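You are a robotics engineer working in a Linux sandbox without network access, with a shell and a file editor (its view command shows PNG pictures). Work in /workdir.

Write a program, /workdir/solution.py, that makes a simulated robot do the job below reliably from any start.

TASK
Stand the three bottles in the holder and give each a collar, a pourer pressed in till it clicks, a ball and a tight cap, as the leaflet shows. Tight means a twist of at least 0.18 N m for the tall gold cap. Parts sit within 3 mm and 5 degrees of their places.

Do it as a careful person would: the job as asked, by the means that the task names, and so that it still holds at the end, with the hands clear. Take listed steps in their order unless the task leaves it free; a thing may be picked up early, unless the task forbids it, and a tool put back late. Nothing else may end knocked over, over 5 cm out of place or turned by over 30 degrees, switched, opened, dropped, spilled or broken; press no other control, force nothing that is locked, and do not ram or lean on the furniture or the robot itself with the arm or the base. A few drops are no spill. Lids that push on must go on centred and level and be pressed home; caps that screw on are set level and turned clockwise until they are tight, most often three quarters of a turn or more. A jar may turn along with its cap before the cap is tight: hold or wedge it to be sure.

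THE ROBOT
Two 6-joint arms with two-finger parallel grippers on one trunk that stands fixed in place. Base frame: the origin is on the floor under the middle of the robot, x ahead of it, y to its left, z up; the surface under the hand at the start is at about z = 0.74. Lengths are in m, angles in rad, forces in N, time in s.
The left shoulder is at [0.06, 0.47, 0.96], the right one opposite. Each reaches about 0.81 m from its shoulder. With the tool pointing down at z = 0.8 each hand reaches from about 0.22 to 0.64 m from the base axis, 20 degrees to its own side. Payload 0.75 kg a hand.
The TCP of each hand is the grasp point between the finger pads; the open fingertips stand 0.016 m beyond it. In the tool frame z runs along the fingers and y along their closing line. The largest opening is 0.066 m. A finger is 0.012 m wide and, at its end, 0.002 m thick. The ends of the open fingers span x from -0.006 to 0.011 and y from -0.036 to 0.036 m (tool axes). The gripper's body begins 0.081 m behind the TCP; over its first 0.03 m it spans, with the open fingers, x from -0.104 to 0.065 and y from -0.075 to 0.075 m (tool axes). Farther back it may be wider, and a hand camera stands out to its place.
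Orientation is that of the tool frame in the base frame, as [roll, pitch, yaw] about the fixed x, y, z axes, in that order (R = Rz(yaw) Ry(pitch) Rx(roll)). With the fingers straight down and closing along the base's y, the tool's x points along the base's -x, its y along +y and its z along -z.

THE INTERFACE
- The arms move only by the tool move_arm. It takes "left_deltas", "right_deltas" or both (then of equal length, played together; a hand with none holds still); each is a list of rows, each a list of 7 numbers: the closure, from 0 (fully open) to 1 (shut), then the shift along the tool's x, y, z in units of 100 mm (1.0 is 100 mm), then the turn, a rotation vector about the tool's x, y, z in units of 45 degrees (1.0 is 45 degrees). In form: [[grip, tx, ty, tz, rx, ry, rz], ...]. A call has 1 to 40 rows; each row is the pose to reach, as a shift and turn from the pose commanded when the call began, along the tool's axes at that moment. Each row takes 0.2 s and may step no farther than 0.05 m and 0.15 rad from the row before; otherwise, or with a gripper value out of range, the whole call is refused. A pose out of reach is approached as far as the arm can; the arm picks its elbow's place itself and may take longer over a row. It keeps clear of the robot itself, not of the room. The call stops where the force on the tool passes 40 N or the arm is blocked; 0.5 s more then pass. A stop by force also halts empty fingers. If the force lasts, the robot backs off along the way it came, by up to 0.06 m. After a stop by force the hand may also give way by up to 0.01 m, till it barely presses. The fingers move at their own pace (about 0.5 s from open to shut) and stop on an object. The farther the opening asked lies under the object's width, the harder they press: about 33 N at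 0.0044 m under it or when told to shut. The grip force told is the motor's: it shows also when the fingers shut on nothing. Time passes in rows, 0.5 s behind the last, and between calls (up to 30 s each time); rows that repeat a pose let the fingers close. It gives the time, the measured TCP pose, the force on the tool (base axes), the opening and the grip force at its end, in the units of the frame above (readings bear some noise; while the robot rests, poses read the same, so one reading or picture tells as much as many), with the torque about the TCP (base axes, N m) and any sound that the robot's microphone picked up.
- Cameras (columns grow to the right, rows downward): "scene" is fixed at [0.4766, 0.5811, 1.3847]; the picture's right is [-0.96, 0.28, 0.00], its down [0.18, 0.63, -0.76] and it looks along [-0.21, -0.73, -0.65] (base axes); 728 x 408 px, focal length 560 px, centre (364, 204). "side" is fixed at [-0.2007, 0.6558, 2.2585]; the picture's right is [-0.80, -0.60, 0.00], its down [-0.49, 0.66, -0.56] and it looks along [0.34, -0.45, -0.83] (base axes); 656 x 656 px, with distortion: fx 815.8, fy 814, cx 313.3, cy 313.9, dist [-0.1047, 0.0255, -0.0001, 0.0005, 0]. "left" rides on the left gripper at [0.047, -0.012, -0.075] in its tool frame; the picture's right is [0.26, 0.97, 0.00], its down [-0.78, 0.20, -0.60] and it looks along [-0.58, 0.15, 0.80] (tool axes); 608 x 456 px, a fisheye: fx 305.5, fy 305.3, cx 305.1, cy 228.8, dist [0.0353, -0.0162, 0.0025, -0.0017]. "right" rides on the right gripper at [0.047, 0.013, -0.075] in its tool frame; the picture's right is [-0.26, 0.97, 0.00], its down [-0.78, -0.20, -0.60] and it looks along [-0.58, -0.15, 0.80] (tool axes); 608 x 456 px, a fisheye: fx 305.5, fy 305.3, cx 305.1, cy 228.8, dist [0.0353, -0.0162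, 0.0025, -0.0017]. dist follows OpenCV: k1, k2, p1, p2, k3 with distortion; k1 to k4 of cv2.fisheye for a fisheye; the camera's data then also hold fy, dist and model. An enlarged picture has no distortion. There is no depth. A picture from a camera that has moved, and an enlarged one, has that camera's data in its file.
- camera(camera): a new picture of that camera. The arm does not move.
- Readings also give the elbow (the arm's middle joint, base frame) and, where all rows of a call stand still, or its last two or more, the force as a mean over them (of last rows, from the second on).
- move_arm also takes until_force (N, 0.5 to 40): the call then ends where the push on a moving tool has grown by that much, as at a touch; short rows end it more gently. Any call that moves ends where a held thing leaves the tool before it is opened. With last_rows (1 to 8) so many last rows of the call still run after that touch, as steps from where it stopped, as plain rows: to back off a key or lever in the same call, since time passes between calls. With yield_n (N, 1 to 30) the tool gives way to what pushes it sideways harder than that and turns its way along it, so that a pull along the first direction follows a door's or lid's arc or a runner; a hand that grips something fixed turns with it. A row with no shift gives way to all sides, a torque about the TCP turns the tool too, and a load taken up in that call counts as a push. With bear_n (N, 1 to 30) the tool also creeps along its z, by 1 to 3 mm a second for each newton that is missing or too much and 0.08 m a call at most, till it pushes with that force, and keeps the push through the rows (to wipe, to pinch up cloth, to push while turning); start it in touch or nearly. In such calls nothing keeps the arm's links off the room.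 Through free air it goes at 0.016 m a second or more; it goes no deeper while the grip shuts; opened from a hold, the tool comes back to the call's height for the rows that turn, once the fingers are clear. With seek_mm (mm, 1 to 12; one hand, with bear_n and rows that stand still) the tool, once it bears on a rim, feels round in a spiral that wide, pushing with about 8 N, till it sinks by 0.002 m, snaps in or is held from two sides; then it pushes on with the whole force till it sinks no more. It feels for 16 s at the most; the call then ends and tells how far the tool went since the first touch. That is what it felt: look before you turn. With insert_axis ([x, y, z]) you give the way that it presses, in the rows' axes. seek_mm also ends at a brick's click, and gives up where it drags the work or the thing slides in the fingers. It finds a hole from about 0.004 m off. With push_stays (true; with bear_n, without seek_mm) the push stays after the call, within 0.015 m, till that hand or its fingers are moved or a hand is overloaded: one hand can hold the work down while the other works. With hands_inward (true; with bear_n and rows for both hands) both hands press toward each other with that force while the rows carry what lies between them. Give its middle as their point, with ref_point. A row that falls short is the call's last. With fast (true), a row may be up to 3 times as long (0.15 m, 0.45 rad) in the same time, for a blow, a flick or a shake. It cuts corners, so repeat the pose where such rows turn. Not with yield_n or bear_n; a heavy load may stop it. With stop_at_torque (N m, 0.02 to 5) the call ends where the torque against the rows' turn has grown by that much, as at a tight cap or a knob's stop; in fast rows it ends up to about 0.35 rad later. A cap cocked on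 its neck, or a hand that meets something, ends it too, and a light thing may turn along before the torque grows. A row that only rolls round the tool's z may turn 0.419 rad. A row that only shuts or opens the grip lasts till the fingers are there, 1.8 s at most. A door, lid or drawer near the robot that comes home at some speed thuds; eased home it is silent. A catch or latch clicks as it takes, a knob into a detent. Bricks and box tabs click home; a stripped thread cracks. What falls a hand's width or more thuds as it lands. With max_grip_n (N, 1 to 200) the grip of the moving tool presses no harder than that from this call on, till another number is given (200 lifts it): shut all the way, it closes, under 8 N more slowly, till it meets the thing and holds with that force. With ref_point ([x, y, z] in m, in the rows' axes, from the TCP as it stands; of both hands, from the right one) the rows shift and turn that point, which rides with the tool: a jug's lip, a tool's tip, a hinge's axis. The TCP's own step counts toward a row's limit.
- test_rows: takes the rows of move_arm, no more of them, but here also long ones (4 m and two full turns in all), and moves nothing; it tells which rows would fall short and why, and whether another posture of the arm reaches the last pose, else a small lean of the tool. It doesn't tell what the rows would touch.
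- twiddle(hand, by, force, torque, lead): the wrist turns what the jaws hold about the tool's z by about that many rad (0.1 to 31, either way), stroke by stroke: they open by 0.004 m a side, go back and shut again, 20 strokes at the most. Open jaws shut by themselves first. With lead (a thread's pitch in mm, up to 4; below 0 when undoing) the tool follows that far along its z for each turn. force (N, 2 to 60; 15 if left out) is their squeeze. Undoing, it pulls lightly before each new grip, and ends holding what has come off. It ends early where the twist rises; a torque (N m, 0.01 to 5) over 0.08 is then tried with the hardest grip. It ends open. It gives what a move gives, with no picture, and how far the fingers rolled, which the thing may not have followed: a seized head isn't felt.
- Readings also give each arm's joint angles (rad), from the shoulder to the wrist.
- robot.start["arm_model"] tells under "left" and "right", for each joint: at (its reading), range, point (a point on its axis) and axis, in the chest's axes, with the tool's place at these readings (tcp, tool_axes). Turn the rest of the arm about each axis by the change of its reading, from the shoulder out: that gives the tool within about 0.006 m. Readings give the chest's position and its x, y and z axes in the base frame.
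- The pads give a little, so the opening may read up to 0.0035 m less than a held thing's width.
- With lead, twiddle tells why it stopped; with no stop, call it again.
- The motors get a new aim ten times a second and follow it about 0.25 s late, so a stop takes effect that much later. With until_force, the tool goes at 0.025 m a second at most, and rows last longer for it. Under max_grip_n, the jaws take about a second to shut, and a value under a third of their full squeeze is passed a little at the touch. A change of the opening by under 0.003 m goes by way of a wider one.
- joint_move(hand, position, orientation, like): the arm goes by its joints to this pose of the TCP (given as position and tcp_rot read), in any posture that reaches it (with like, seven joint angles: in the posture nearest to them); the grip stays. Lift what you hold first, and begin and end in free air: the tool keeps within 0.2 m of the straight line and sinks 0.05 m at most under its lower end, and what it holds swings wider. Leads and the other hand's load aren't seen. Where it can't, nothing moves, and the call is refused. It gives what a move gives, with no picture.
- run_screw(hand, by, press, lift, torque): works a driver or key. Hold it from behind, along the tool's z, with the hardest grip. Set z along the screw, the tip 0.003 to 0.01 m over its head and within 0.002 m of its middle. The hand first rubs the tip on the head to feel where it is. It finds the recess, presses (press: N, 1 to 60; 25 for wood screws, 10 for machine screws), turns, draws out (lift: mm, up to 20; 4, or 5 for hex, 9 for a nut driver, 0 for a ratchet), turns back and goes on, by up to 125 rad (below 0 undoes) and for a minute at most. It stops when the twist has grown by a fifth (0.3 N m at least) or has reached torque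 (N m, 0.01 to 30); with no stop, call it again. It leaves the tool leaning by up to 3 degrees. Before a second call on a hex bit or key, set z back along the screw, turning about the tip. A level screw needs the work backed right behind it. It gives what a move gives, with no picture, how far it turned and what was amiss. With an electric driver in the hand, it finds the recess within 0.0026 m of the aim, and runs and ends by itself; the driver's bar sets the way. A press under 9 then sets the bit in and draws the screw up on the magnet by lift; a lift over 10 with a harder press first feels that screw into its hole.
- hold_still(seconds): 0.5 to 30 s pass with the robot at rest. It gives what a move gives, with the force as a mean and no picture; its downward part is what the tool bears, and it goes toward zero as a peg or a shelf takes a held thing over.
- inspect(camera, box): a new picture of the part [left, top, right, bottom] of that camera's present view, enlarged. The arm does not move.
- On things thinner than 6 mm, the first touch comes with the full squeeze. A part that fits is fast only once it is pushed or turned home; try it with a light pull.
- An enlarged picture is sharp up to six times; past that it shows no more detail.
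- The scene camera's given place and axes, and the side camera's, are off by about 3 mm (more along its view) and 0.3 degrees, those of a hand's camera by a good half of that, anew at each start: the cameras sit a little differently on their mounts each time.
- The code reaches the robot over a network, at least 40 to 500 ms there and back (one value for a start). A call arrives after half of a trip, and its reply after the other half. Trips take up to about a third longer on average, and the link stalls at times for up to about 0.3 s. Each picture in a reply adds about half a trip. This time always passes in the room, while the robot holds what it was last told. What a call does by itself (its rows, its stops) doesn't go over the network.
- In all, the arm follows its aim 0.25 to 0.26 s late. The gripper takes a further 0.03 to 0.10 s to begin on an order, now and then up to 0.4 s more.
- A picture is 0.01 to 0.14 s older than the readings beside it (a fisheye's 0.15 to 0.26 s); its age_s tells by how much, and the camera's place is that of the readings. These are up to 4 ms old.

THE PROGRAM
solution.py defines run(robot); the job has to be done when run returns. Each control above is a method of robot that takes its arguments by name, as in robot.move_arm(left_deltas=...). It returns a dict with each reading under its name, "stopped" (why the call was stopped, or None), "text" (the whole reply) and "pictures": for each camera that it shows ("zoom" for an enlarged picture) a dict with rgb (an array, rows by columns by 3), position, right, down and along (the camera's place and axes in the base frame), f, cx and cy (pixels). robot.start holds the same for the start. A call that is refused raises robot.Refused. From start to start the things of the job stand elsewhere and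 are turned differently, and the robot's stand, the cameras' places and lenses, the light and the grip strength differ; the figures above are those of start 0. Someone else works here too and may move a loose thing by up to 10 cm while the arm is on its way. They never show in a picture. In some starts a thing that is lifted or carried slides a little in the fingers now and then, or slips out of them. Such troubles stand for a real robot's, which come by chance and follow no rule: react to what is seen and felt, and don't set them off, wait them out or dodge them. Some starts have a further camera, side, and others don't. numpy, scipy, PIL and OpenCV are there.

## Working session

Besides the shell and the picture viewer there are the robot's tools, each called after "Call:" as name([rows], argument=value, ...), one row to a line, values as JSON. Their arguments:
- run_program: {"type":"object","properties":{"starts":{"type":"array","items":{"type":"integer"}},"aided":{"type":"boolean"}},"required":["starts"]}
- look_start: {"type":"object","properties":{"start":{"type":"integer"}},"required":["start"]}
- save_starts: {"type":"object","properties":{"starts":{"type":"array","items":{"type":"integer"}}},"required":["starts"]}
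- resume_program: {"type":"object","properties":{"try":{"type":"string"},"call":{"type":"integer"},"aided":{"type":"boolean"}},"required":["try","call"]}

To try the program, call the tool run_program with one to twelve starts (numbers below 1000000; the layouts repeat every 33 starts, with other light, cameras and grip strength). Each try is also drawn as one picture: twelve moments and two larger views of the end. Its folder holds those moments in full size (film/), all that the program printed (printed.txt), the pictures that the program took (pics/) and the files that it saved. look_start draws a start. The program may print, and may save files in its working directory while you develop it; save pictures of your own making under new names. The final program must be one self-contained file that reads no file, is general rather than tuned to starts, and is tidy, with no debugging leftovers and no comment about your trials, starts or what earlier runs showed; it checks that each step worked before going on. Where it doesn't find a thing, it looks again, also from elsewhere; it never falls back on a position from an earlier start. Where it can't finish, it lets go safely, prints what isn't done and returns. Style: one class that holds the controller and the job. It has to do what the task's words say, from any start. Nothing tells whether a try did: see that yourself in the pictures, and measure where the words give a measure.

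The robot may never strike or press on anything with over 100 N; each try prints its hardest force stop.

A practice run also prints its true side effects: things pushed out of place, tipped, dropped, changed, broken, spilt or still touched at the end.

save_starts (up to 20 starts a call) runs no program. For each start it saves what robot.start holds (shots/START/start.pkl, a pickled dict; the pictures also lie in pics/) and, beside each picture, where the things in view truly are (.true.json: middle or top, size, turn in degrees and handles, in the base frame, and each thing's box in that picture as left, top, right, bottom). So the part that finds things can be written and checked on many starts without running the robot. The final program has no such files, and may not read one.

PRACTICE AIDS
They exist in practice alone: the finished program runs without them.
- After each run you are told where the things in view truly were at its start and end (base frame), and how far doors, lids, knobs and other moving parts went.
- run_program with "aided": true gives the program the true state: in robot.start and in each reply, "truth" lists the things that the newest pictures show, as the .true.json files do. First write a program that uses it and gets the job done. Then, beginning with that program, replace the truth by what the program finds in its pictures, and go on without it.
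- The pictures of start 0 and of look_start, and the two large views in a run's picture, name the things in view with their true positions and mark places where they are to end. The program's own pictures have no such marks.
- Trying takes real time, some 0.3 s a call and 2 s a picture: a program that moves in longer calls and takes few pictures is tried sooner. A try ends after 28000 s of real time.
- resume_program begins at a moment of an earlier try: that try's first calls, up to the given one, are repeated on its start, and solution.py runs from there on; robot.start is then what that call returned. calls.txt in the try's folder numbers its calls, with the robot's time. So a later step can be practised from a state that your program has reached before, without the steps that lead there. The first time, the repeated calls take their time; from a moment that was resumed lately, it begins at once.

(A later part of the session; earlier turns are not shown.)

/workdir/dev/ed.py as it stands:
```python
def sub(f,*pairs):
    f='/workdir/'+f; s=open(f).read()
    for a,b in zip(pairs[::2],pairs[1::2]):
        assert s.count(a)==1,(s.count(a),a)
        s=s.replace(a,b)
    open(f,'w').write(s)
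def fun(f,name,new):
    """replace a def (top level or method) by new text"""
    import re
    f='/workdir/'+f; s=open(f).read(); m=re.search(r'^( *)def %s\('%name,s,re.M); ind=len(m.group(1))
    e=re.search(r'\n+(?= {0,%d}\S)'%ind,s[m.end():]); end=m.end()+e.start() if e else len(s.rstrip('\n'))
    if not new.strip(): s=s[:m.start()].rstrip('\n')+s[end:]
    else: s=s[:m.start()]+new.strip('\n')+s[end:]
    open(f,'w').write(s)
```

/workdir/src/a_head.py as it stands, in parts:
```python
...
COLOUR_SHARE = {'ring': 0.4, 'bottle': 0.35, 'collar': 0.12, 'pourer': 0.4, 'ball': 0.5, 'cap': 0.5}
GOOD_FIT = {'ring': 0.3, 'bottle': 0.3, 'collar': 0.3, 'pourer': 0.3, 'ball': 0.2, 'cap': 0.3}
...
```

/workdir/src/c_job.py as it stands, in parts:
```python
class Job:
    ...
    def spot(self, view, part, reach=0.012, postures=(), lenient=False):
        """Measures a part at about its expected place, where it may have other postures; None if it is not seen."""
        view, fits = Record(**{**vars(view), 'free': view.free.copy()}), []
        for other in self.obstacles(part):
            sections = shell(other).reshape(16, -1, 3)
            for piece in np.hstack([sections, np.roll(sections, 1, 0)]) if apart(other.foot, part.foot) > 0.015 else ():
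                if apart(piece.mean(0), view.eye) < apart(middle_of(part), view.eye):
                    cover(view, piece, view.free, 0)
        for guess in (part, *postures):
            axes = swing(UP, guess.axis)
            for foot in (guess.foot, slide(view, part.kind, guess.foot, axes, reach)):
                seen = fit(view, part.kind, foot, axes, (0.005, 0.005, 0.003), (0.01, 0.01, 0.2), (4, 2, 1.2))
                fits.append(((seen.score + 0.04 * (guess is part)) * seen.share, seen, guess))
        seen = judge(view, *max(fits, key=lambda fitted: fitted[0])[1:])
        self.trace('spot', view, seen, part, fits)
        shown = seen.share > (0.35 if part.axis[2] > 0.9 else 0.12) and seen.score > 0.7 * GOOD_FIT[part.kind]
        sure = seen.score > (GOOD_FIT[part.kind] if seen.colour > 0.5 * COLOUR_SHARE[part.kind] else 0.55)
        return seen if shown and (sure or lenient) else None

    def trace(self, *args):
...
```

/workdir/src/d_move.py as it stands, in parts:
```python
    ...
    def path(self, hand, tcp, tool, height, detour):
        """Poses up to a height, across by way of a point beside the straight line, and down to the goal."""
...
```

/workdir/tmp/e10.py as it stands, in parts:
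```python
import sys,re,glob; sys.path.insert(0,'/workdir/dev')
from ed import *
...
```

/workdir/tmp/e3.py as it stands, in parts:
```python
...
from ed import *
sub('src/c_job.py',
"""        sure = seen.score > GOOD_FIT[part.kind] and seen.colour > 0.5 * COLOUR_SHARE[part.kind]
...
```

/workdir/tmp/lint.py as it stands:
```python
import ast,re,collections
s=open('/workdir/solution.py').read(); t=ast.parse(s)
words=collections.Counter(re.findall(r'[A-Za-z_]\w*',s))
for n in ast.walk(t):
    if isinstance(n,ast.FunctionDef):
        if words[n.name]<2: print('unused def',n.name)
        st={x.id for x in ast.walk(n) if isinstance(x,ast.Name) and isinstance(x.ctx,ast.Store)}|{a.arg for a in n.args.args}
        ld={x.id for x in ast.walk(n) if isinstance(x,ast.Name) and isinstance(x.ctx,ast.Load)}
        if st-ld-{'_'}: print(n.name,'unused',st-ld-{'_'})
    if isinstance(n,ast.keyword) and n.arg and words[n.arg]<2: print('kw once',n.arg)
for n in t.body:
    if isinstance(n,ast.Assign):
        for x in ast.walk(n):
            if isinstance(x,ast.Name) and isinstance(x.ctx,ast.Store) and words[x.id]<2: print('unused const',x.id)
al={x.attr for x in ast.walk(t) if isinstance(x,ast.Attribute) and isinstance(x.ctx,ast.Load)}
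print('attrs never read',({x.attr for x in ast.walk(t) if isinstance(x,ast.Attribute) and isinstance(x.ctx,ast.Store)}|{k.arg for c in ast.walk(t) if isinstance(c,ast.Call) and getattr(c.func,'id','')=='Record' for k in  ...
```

```bash
cd /workdir; for s in 61 64; do grep -B4 "not seen together" runs/044_start$s/trace.txt | cut -c1-170; done; grep -B9 "in the way" runs/044_start65/trace.txt | cut -c1-170;  grep -B26 "not tight" runs/044_start89/trace.txt | grep -v follow| cut -c1-150; for s in 72 65; do grep "spot ball" runs/044_start$s/trace.txt | grep "0.9 \|0.899" | cut -c1-130; done
```

```text
217 466/974  route right [ 0.344 -0.096  0.952] cost 0.08 h 0.964 via [0. 0.] gap 16 slack 0.17 dips 0 9 rows 0.0s
218 470/983   follow r miss [ -1.  -1. -24.   6.  16.   6.] .++--- F [6.6, 6.3, 3.3] w 0.0211
219 470/987 held pourer mid [ 3.2 -0.1 12. ] axis [-0.534 -0.003 -0.846] score 0.80 share 0.79
219 470/987 spot bottle [ 0.361 -0.099  0.746] d [-0.8 -0.4  0.2] score 0.51 share 0.74 col 0.08
219 470/987 SETBACK a pourer is not seen together with its bottle
208 420/864  route right [0.416 0.111 0.952] cost 0.27 h 0.964 via [0. 0.] gap 20 slack 0.02 dips 0 13 rows 0.0s
209 425/875   follow r miss [ 1. -1. -3. -0. -1.  8.] .+..-- F [-15.1, -23.0, -2.2] w 0.0212
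210 425/877 held pourer mid [ 2.8 -0.2 11.4] axis [-0.529  0.002 -0.849] score 0.75 share 0.79
210 425/877 spot bottle [0.408 0.101 0.746] d [ 0.3  1.6 -1.1] score 0.54 share 0.78 col 0.13
210 425/877 SETBACK a pourer is not seen together with its bottle
39 129/306 spot ball [ 0.374 -0.103  0.746] d [-1.   0.4  0.8] score 0.77 share 1.00 col 1.00
39 129/307 spot ring [ 0.408 -0.151  0.746] d [-1.   0.2  1.2] score 0.70 share 0.88 col 0.92
39 129/307 spot ring [ 0.409 -0.059  0.746] d [-1.5  0.1  1.6] score 0.73 share 0.54 col 0.57
39 129/307  settle [-0.6  0.9  0. ]
40 132/310   follow r miss [ 1.  4.  4. -0. -8. -0.] .+..-. F [1.9, 1.4, 3.4] w 0.0249
41 132/314 spot ball [ 0.373 -0.102  0.746] d [-0.  -0.2  1. ] score 0.74 share 1.00 col 0.99
41 132/314  settle [-0.8  0.1 -6.5]
42 133/315   follow r miss [  2.  12.   1.   2. -10.  -2.] .+..-. F [0.8, -0.7, 14.7] w 0.0241
42 133/315  settle [-1.3  0.2 -6. ]
42 133/315 SETBACK something is in the way of the right hand
543 1053/2357 turn az -0.70 tilt 0.200 twist 0.08 lag -0.011 push 5 Fz 16.2 [-14.8 -13.7   0.1] 0.0336 
544 1054/2359 turn az -0.77 tilt 0.200 twist 0.20 lag -0.014 push 5 Fz 5.6 [-15.5 -13.3   0.2] 0.0333 
545 1055/2363 turn az -0.84 tilt 0.200 twist 0.24 lag -0.021 push 5 Fz 12.8 [-15.6 -13.2   0.2] 0.0334 
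546 1055/2365 turn az -0.91 tilt 0.200 twist 0.27 lag -0.021 push 5 Fz 2.4 [-15.3 -13.4   0.3] 0.0336 
547 1056/2368 turn az -0.98 tilt 0.200 twist 0.25 lag -0.018 push 5 Fz 3.8 [-15.3 -13.    0.4] 0.0339 
548 1057/2371 turn az -1.05 tilt 0.200 twist 0.21 lag -0.019 push 5 Fz 5.3 [-15.3 -12.5   0.3] 0.0339 
549 1058/2373 turn az -1.12 tilt 0.200 twist 0.14 lag -0.013 push 5 Fz 2.5 [-15.2 -11.8   0.9] 0.0333 
550 1059/2376 turn az -1.19 tilt 0.200 twist 0.21 lag -0.016 push 5 Fz 11.9 [-14.4 -12.4   0.9] 0.0331 
551 1060/2378 turn az -1.26 tilt 0.200 twist 0.27 lag -0.025 push 5 Fz 17.0 [-13.7 -11.9   1.1] 0.0329 
552 1061/2381 turn az -1.33 tilt 0.200 twist 0.29 lag -0.022 push 5 Fz 9.3 [-13.3 -11.1   1.2] 0.033 
553 1062/2385 turn az -1.40 tilt 0.200 twist 0.15 lag -0.011 push 5 Fz 8.3 [-12.5  -9.9   1.7] 0.0319 
554 1064/2392 turn az -1.40 tilt 0.000 twist 0.05 lag -0.008 push 3 Fz 0.6 [-0.2 -1.   0.7] 0.0309 
558 1068/2401 spot cap [0.414 0.045 0.88 ] d [ 0.5 -0.9  2.4] score 0.69 share 1.00 col 0.84
558 1068/2401 SETBACK a cap is not tight and straight yet
270 578/1174 spot ball [ 0.411 -0.291  0.9  ] d [0.2 0.3 1.3] score 0.57 share 1.00 col 0.91
273 592/1196 spot ball [0.514 0.075 0.74 ] d [-2.  -0.9  3.3] score 0.55 share 1.00 col 1.00
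289 620/1253 spot ball [ 0.411 -0.108  0.9  ] d [1.  0.8 5.6] score 0.39 share 1.00 col 0.54
313 675/1357 spot ball [ 0.411 -0.198  0.9  ] d [ 0.6 -0.   0.5] score 0.61 share 1.00 col 0.94
67 199/451 spot ball [ 0.412 -0.234  0.746] d [-0.9 -0.5  1.9] score 0.62 share 1.00 col 1.00
279 540/1118 spot ball [ 0.407 -0.243  0.9  ] d [ 0.  -1.8 -2.4] score 0.70 share 1.00 col 0.98
298 565/1169 spot ball [ 0.407 -0.152  0.9  ] d [ 2.  -0.4  1.6] score 0.74 share 1.00 col 0.99
300 571/1178 spot ball [ 0.615 -0.109  0.74 ] d [-5.4  0.9  3.5] score 0.75 share 1.00 col 1.00
316 594/1223 spot ball [ 0.408 -0.059  0.9  ] d [ 0.8  0.1 -1.2] score 0.66 share 1.00 col 0.98
```

```bash
cd /workdir; cat > /tmp/e.py <<'EOF'
import sys; sys.path.insert(0,'/workdir/dev')
from ed import *
sub('src/c_job.py',"""        sure = seen.score > (GOOD_FIT[part.kind] if seen.colour > 0.5 * COLOUR_SHARE[part.kind] else 0.55)
        return seen if shown and (sure or lenient) else None
""","""        tinted = seen.colour > 0.5 * COLOUR_SHARE[part.kind] or (part.kind, part.state) == ('bottle', 'fitted')
        return seen if shown and (lenient or seen.score > (GOOD_FIT[part.kind] if tinted else 0.55)) else None
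""")
EOF
python /tmp/e.py; cat tmp/wd2.py; cd tmp; python wd2.py 044 | cut -c1-200
```

```text
import sys,glob,re,numpy as np,pickle
for f in sorted(sum((glob.glob('/workdir/runs/%s*/trace.txt'%a) for a in sys.argv[1:]),[])):
    cur=[];out=[]
    for l in open(f):
        m=re.search(r'^(\d+) .*turn az (\S+) tilt (\S+) twist (\S+) lag (\S+) push (\S+) Fz \S+ \[(.*)\] (\S+)',l)
        if not m: continue
        n,az,tilt,tw,push=m.group(1),float(m.group(2)),float(m.group(3)),float(m.group(4)),m.group(6)
        off=np.hypot(*map(float,m.group(7).split()[:2]))
        if push=='5': cur.append((tilt,tw,off,float(m.group(8))*1e3))
        if push=='3' and cur:
            c=np.array(cur); out.append('n%d %.2f/%.2f off%.0f w%.1f%+.1f'%(len(c),c[:,1].max(),np.sort(c[:,1])[-3:].mean(),c[-1,2],c[0,3],c[:,3].min()-c[0,3])); cur=[]
    print(f.split('/')[-2][9:],' | '.join(out))
122 n8 0.41/0.34 off23 w33.9-0.9 | n7 0.54/0.42 off23 w33.4-0.4 | n8 0.45/0.41 off22 w33.4+0.0
27 n13 0.39/0.38 off21 w33.9-1.1 | n4 0.47/0.35 off21 w33.1+0.0 | n9 0.44/0.40 off22 w33.5-0.4
31 n8 0.49/0.41 off23 w33.9-0.9 | n9 0.45/0.36 off24 w33.9-0.9 | n9 0.51/0.42 off24 w33.9-0.9
37 n12 0.44/0.41 off20 w33.9-1.3 | n9 0.47/0.37 off22 w33.9-0.9 | n13 0.44/0.43 off22 w33.9-0.9
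61 n12 0.42/0.38 off22 w33.9-0.6 | n13 0.46/0.36 off22 w33.9-1.4 | n13 0.35/0.32 off18 w33.9-0.9
64 n11 0.39/0.37 off22 w33.8-0.9 | n9 0.50/0.40 off23 w33.8-0.9 | n10 0.46/0.37 off23 w33.6-0.5
65 n13 0.35/0.34 off20 w33.9-0.6 | n13 0.39/0.38 off19 w33.9-0.6 | n11 0.52/0.40 off23 w33.6-0.5
72 n5 0.50/0.40 off23 w32.9+0.0 | n8 0.48/0.37 off23 w33.8-0.9 | n9 0.50/0.39 off22 w33.8-0.6
77 n10 0.45/0.40 off23 w33.8-0.6 | n14 0.40/0.38 off21 w33.8-0.7 | n12 0.39/0.36 off20 w33.8-0.9
78 n8 0.45/0.38 off22 w33.8-0.9 | n8 0.47/0.37 off23 w33.8-0.9 | n8 0.35/0.31 off21 w33.6-0.2
89 n13 0.32/0.29 off20 w34.0-1.5 | n13 0.32/0.28 off19 w34.0-1.1 | n16 0.29/0.28 off16 w33.9-2.0 | n13 0.37/0.37 off19 w33.8-0.5
93 n9 0.37/0.29 off22 w33.7-0.7 | n12 0.43/0.40 off20 w34.0-1.7 | n8 0.32/0.29 off23 w33.7-0.4
```

```bash
cd /workdir; ls dev; for f in dev/exp1.py dev/exp2.py dev/exp3.py dev/exp4.py dev/exp6.py; do echo "== $f"; head -40 $f | cut -c1-220; done; ls *.md notes* 2>/dev/null
```

```text
base0.py
ed.py
exp1.py
exp2.py
exp3.py
exp4.py
exp5.py
exp6.py
exp7.py
final.py
mk.sh
tail.py
tools.py
vis0.py
== dev/exp1.py
ENTRY={'bottle':.024,'collar':.15,'pourer':.15,'ball':.165,'cap':.165}
SEAT={'bottle':0,'collar':.12,'pourer':.138,'ball':.1655,'cap':.134}
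class X(Dev):
    def survey(s):
        views=[]
        for h in('left','right'): s.jump(h,np.array([0.27,-0.55*SIDE[h],1.07]),attitude(0,0))
        for h,P in(('right',((.36,-.48,1.03,0,-.35),(.36,-.15,1.03,0,-.35),(.52,-.2,1.02,-2.0,-.45),(.50,-.45,1.02,1.6,-.3))),('left',((.36,.33,1.03,0,-.35),(.36,.08,1.03,0,-.35),(.40,.08,1.0,1.2,-.3),(.48,.25,1.02,-1.6,
            for x,y,z,az,lean in P:
                s.travel(h,np.array([x,y,z]),attitude(az,lean)); views.append(s.look(h))
            s.park(h)
        G=[g for g in s.interpret(views) if len(g.sights)>1]
        for g in G: g.held=False; s.say(g.kind,g.foot,len(g.sights))
        s.rings=[g for g in G if g.kind=='ring']; s.parts=[g for g in G if g.kind!='ring']; s.carve([s.located(v) for v in views])
        cv2.imwrite('relief.png',(s.relief*900).astype(np.uint8))
    def best(s,h,kind,foot,rise,ignore):
        c=s.grasp_costs(h,kind,foot,rise,ignore)[0]; q=s.joints_for(h,foot+0*AZIMUTHS[:,None],attitude(AZIMUTHS,0))
        c=c+.3*abs(q[:,5]-s.joints(h)[5]); s.say('grasp cost',c.min(),'az',AZIMUTHS[c.argmin()]); return attitude(AZIMUTHS[c.argmin()],0)
    def pick(s,h,part):
        k=part.kind; rise=HEIGHT[k]-GRIP_HEIGHT[k]+.022; tool=s.best(h,k,part.foot,rise,[part]); s.arms[h].width=GRIP_WIDTH[k]+.014
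        s.travel(h,middle_of(part)+rise*UP-tool@PINCH,tool); v=s.look(h); seen=s.spot(v,part)
        if not seen: return False
        part.foot=s.foot_of(sighting(v,seen,TABLE),.001)
        s.follow(h,[(middle_of(part)+d*UP-tool@PINCH,tool) for d in(rise-.01,rise/2,.008,.002)]); s.settle(h,PINCH,middle_of(part),tool,.001)
        s.set_grip(h,0); s.say('grip',s.reply[h+'_gripper_width'],s.reply[h+'_gripper_force'])
        s.arms[h].load=Record(kind=k,axis=tool.T@UP,foot=PINCH-tool.T@UP*GRIP_HEIGHT[k]); part.held=True; s.rise(h,.03); return True
    def bring(s,h,part,ring,target):
        k=part.kind; load=s.arms[h].load; base=ring.foot*[1,1,0]+(TABLE+PLATE)*UP
        tool=s.best(h,k,base+SEAT[k]*UP,ENTRY[k]+.008-SEAT[k],[p for p in s.parts+s.rings if length((p.foot-base)[:2])<.02])
        tcp=base+(ENTRY[k]+.012)*UP-tool@load.foot
        s.travel(h,s.vantage(h,tcp,tool,target),tool); v=s.look(h); seen=s.spot(v,target)
        if seen: base=base+s.foot_of(sighting(v,seen,target.foot[2]),.001)-target.foot
        tool=swing(tool@load.axis,UP)@tool; goal=base+(ENTRY[k]+.005)*UP
        s.travel(h,goal+.001*UP-tool@load.foot,tool,1); s.settle(h,load.foot,goal,tool); s.true(base); s.base=base
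        return s.lower(h,load.foot,base[2]+SEAT[k])
    def let_go(s,h,part,seat):
        s.press(h,0); s.set_grip(h,GRIP_WIDTH[part.kind]+.014); s.arms[h].load=None; part.held=False; part.foot=s.base+seat*UP; s.rise(h,.055,2); s.spot(s.look(h),part); s.true(s.base)
    def take(s,h,k):
        for p in sorted((p for p in s.parts if p.kind==k),key=lambda p:abs(length((p.foot-SHOULDER[h])[:2])-.4)):
            if s.pick(h,p): return p
    def run(s):
== dev/exp2.py
def run(robot):
    s=X.resume(robot,'cap3'); h='right'; arm=s.arms[h]; load=arm.load
    def tr():
        s.robot.camera(camera='scene'); T={t['name'][-3:]:t for t in s.robot.truth if t['name'][-3:] in('cap','tle') and length(np.array(t['centre'][:2])-s.base[:2])<.06}
        return 'bottle',T['tle']['yaw'],'tilt',T['tle']['tilt'],T['tle']['foot_top_z'][0],T['cap']['centre'],'rel',(T['tle']['yaw']-T['cap']['yaw'])%360
    tcp,tool=s.pose(h); tool=attitude(azimuth_of(tool),0); q0=s.joints(h)[5]; last=0; off=0; rad=unit((s.base-SHOULDER[h])*[1,1,0]); side=np.cross(UP,rad); z0=None
    def turn(a,f,o=0,step=.07):
        nonlocal last,off
        b=s.bearing(h,f); z=z0 or s.place_of(h,load.foot)[2]-s.base[2]; b[5]=0; n=int(abs(a-last)/step)+2
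        th=np.linspace(off,o,n)[1:]/.14
        T=rotation(np.outer(th,np.cross(UP,side))); Rs=T@spin(2,-np.linspace(last,a,n)[1:])@tool; last=a; off=o
        s.send(h,s.joints_for(h,s.base+T@(z*UP)+np.outer(.0295*np.sin(abs(th)),UP)-Rs@load.foot,Rs)+b)
        s.say('turn',a,f,o,'got %.3f lag %.3f'%(s.joints(h)[5]-q0,arm.command[5]-s.joints(h)[5]),mm(arm.command-s.joints(h))[[0,3]],mm(s.place_of(h,load.foot)-s.base),s.reply[h+'_wrist_torque'][2],s.reply[h+'_contact_for
    turn(1.95,2,step=.14); s.press(h,0); s.set_grip(h,.052); c=arm.command.copy(); c[5]-=5.5; s.send(h,np.linspace(arm.command,c,40)[1:]); tool=spin(2,5.5-1.95)@tool; last=0; s.settle(h,load.foot,s.base+.139*UP,tool); s.
    z0=s.place_of(h,load.foot)[2]-s.base[2]; s.tool=tool; s.save('cap4')
    for i,(f,o) in enumerate([(5,0),(5,0),(5,.005),(5,.010),(5,.014),(5,.018),(5,.022),(5,.026),(5,.030),(5,.034),(5,.038),(8,.038),(8,.042),(5,.03),(5,.015),(5,0)]): turn(round(.25*(i+1),2),f,o)
    turn(last-.03,0,0)
== dev/exp3.py
def run(robot):
    s=Dev.resume(robot,'020_start1/state176'); h='right'; p=np.array([.485,-.23,.74]); tool=s.pose(h)[1]; ax=UP@tool
    s.arms[h].load=Record(kind='pourer',foot=PINCH-.021*ax,axis=ax); s.look(h); s.true(p,None)
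    for w in(.030,.026,.0225,.019,.015,0):
        s.reply=s.robot.move_arm(right_deltas=[[1-w/OPENING,0,0,0,0,0,0]]*2); s.say(w,s.reply['right_gripper_width'],s.reply['right_gripper_force']); s.look(h); s.true(p,None)
== dev/exp4.py

def run(robot):
    s=Dev(Logged(robot)); rng=np.random.default_rng(int(robot.start['left_position'][0]*1e4))
    for h in SIDE: s.jump(h,PARKING[h],attitude(0,0))
    s.survey(); s.holder_found(); s.last_seen=s.known('ring')[1].foot
    todo=[(p,i) for k in ('cap','collar','pourer','ball','bottle') for i,p in enumerate(s.known(k)) if k!='bottle' or i<2]
    for part,i in todo:
        try:
            costs=np.array([s.pick_costs(h,part) for h in SIDE]); part.charted=True; p0=part.foot.copy()
            s.pick(part,costs,s.known('ring')[1]); h=s.hand; arm=s.arms[h]; tcp,tool=s.pose(h)
            if i==2 and part.kind!='ball':
                for a in (1.57,-1.57):
                    az=heading(tcp-SHOULDER[h])+a; P=[(np.r_[tcp[:2],TABLE+.2],attitude(az,l)) for l in np.linspace(0,2.2,16)]
                    if s.hazards(h,np.array([p[0] for p in P]),np.array([p[1] for p in P]),.04,[])[0].min()>-.25: break
                s.travel(h,*P[0]); s.follow(h,P); s.set_grip(h,OPENING); s.follow(h,P[::-1]); how='flip'
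            else:
                lift=.025 if i==0 or part.kind=='bottle' else .14
                d=unit((s.last_seen-tcp)*[1,1,0]); s.rise(h,lift)
                tcp,tool=forward(h,arm.command)[:2]; v=.02 if i==0 else .04
                rows=[[1 if k<2 else 0,*((d*v*k)@tool*10),0,0,0] for k in (1,2,3)]
                s.reply=s.robot.move_arm(**{h+'_deltas':np.array(rows,float).tolist()},max_grip_n=200); how='lift %.2f'%lift
                arm.width=OPENING; s.jump(h,*s.pose(h))
            arm.load=None; s.robot.hold_still(seconds=2)
            s.overlook(p0,0); T=list(s.robot.truth); s.robot.camera(camera='scene'); T+=s.robot.truth
            c=[t for t in T if NAMES.get(t['name'])==part.kind]; t=min(c,key=lambda t:apart(np.array(t['centre']),p0))
            print(part.kind,how,mm(np.array(t['centre'])-p0).round(),t['tilt'])
            q=np.array(t['centre']); part.foot=np.r_[q[:2],TABLE]; part.state='loose'
            s.say('DROPPED',part.kind,t)
            if t['tilt']>20 and part.kind!='ball' and q[2]>.7:
                s.overlook(part.foot,1.5); h=s.hand
                for a in (1.5,-.6,-2.6):
                    tool=attitude(heading(q-SHOULDER[h])+a,0); tcp=q+.055*UP-tool@PINCH
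                    sl,g,_=s.hazards(h,tcp[None],tool[None],OPENING,s.obstacles(part))
                    if sl[0]>0 and g[0]>.01:
                        part.state='lost'; s.travel(h,tcp,tool); s.look(h); s.say('CLOSE',part.kind); s.rise(h,.05); part.state='loose'
        except Setback as e:
            print('setback',e); s.recover()
    s.save('end')
== dev/exp6.py
def run(robot):
    Dev.resume(robot,'036_start147/state556').run()
```

```bash
cd /workdir; grep -l " rel " runs/*/trace.txt | tail -20
```

```text
runs/020_start18/trace.txt
runs/023_start1/trace.txt
runs/023_start10/trace.txt
runs/023_start19/trace.txt
runs/023_start2/trace.txt
runs/023_start22/trace.txt
runs/023_start3/trace.txt
runs/023_start4/trace.txt
runs/024_start11/trace.txt
runs/024_start12/trace.txt
runs/024_start5/trace.txt
runs/024_start6/trace.txt
runs/024_start7/trace.txt
runs/024_start8/trace.txt
runs/024_start9/trace.txt
runs/025_start16/trace.txt
runs/025_start17/trace.txt
runs/025_start20/trace.txt
runs/025_start21/trace.txt
runs/025_start46/trace.txt
```

```bash
cd /workdir; grep " rel " runs/025_start16/trace.txt | cut -c1-170 | awk '{print $1,$5,$7,$9,$13,$(NF-8),$(NF-6),$(NF-2),$NF}' | head -60
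```

```text
338 -2.17 0.000 0.07 7 114.0 0 0.903] 82.0
347 -2.17 0.000 0.07 7 97.0 0 0.901] 37.0
356 -2.17 0.000 0.07 7 38.0 0 0.899] 309.0
363 -2.17 0.000 0.09 7 -41.0 0 0.899] 309.0
371 1.26 0.140 0.04 5 -43.0 8 0.901] 310.0
373 1.19 0.152 0.20 5 -45.0 9 0.901] 311.0
375 1.12 0.164 0.29 5 -45.0 9 0.901] 314.0
377 1.05 0.176 0.33 5 -46.0 9 0.901] 315.0
379 0.98 0.176 0.27 5 -46.0 9 0.901] 315.0
381 0.91 0.176 0.17 5 -46.0 9 0.901] 315.0
383 0.84 0.176 0.12 5 -46.0 9 0.901] 315.0
385 0.77 0.176 0.20 5 -46.0 9 0.901] 315.0
387 0.70 0.176 0.39 5 -46.0 9 0.901] 315.0
389 0.63 0.176 0.51 5 -46.0 9 0.901] 317.0
391 0.63 0.000 0.04 3 -48.0 1 0.899] 318.0
431 -2.02 0.000 0.08 7 151.0 0 0.903] 72.0
440 -2.02 0.000 0.06 7 139.0 0 0.901] 31.0
449 -2.02 0.000 0.07 7 62.0 0 0.899] 284.0
456 -2.02 0.000 0.06 7 -23.0 0 0.898] 284.0
463 1.41 0.140 0.02 5 -26.0 8 0.901] 285.0
465 1.34 0.152 0.22 5 -27.0 8 0.901] 286.0
467 1.27 0.164 0.25 5 -27.0 9 0.901] 288.0
469 1.20 0.176 0.20 5 -27.0 9 0.901] 288.0
471 1.13 0.188 0.17 5 -27.0 9 0.901] 288.0
473 1.06 0.200 0.16 5 -27.0 9 0.901] 288.0
475 0.99 0.200 0.26 5 -27.0 9 0.901] 288.0
477 0.92 0.200 0.40 5 -27.0 10 0.901] 290.0
479 0.85 0.200 0.51 5 -27.0 10 0.901] 292.0
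481 0.85 0.000 0.02 3 -29.0 1 0.899] 292.0
518 -2.37 0.000 0.09 7 -145.0 0 0.903] 295.0
527 -2.37 0.000 0.11 7 -152.0 0 0.901] 262.0
536 -2.37 0.000 0.11 7 120.0 0 0.898] 148.0
543 -2.37 0.000 0.05 7 38.0 0 0.898] 149.0
550 1.06 0.140 0.06 5 36.0 8 0.901] 150.0
552 0.99 0.152 0.16 5 36.0 8 0.901] 150.0
554 0.92 0.164 0.13 5 36.0 8 0.901] 150.0
556 0.85 0.176 0.22 5 36.0 9 0.901] 151.0
558 0.78 0.188 0.28 5 35.0 9 0.901] 153.0
560 0.71 0.200 0.39 5 35.0 9 0.901] 154.0
562 0.64 0.200 0.45 5 35.0 10 0.901] 156.0
564 0.64 0.000 0.03 3 32.0 1 0.899] 155.0
```

```bash
cd /workdir; cp -r src bak/src_044; python dev/final.py; python tmp/lint.py; wc -l solution.py; grep -n "trace\|sizes\|start [0-9]\|run [0-9]\|open(" solution.py; cat dev/final.py; python -c "
for s in (221,225,200,207,213,216,218,222,224,227,228,199): print(s,s%33,end=' | ')"
```

```text
1464 lines
unused def __init__
kw once fx
kw once interpolation
kw once borderValue
kw once reverse
kw once like
kw once orientation
kw once max_grip_n
kw once borderMode
kw once return_inverse
attrs never read {None}
1464 solution.py
626:            sizes = length(misfit(unknowns, trust)[:len(trust)]) / trust
627:            trust = 1 / np.hypot(1, sizes / max(2.0, 1.5 * np.median(sizes)))
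import glob,re,ast
s=''.join(open(f).read() for f in sorted(glob.glob('/workdir/src/*.py')))
s=s.replace("    def trace(self, *args):\n        pass\n\n","")
s=re.sub(r'^ *self\.trace\(.*\n','',s,flags=re.M)
s=s.replace("        return sizes\n","").replace("self.sizes = self.calibrate()","self.calibrate()")
a=""",
                  pixels=pixels + normals * (slopes @ step)[:, None], weights=weights)"""; assert a in s; s=s.replace(a,")")
ast.parse(s); assert 'trace' not in s
open('/workdir/solution.py','w').write(s)
for i,l in enumerate(s.split('\n'),1):
    if len(l)>120: print(i,len(l),l.strip())
print(s.count('\n'),'lines')
221 23 | 225 27 | 200 2 | 207 9 | 213 15 | 216 18 | 218 20 | 222 24 | 224 26 | 227 29 | 228 30 | 199 1 | 
```

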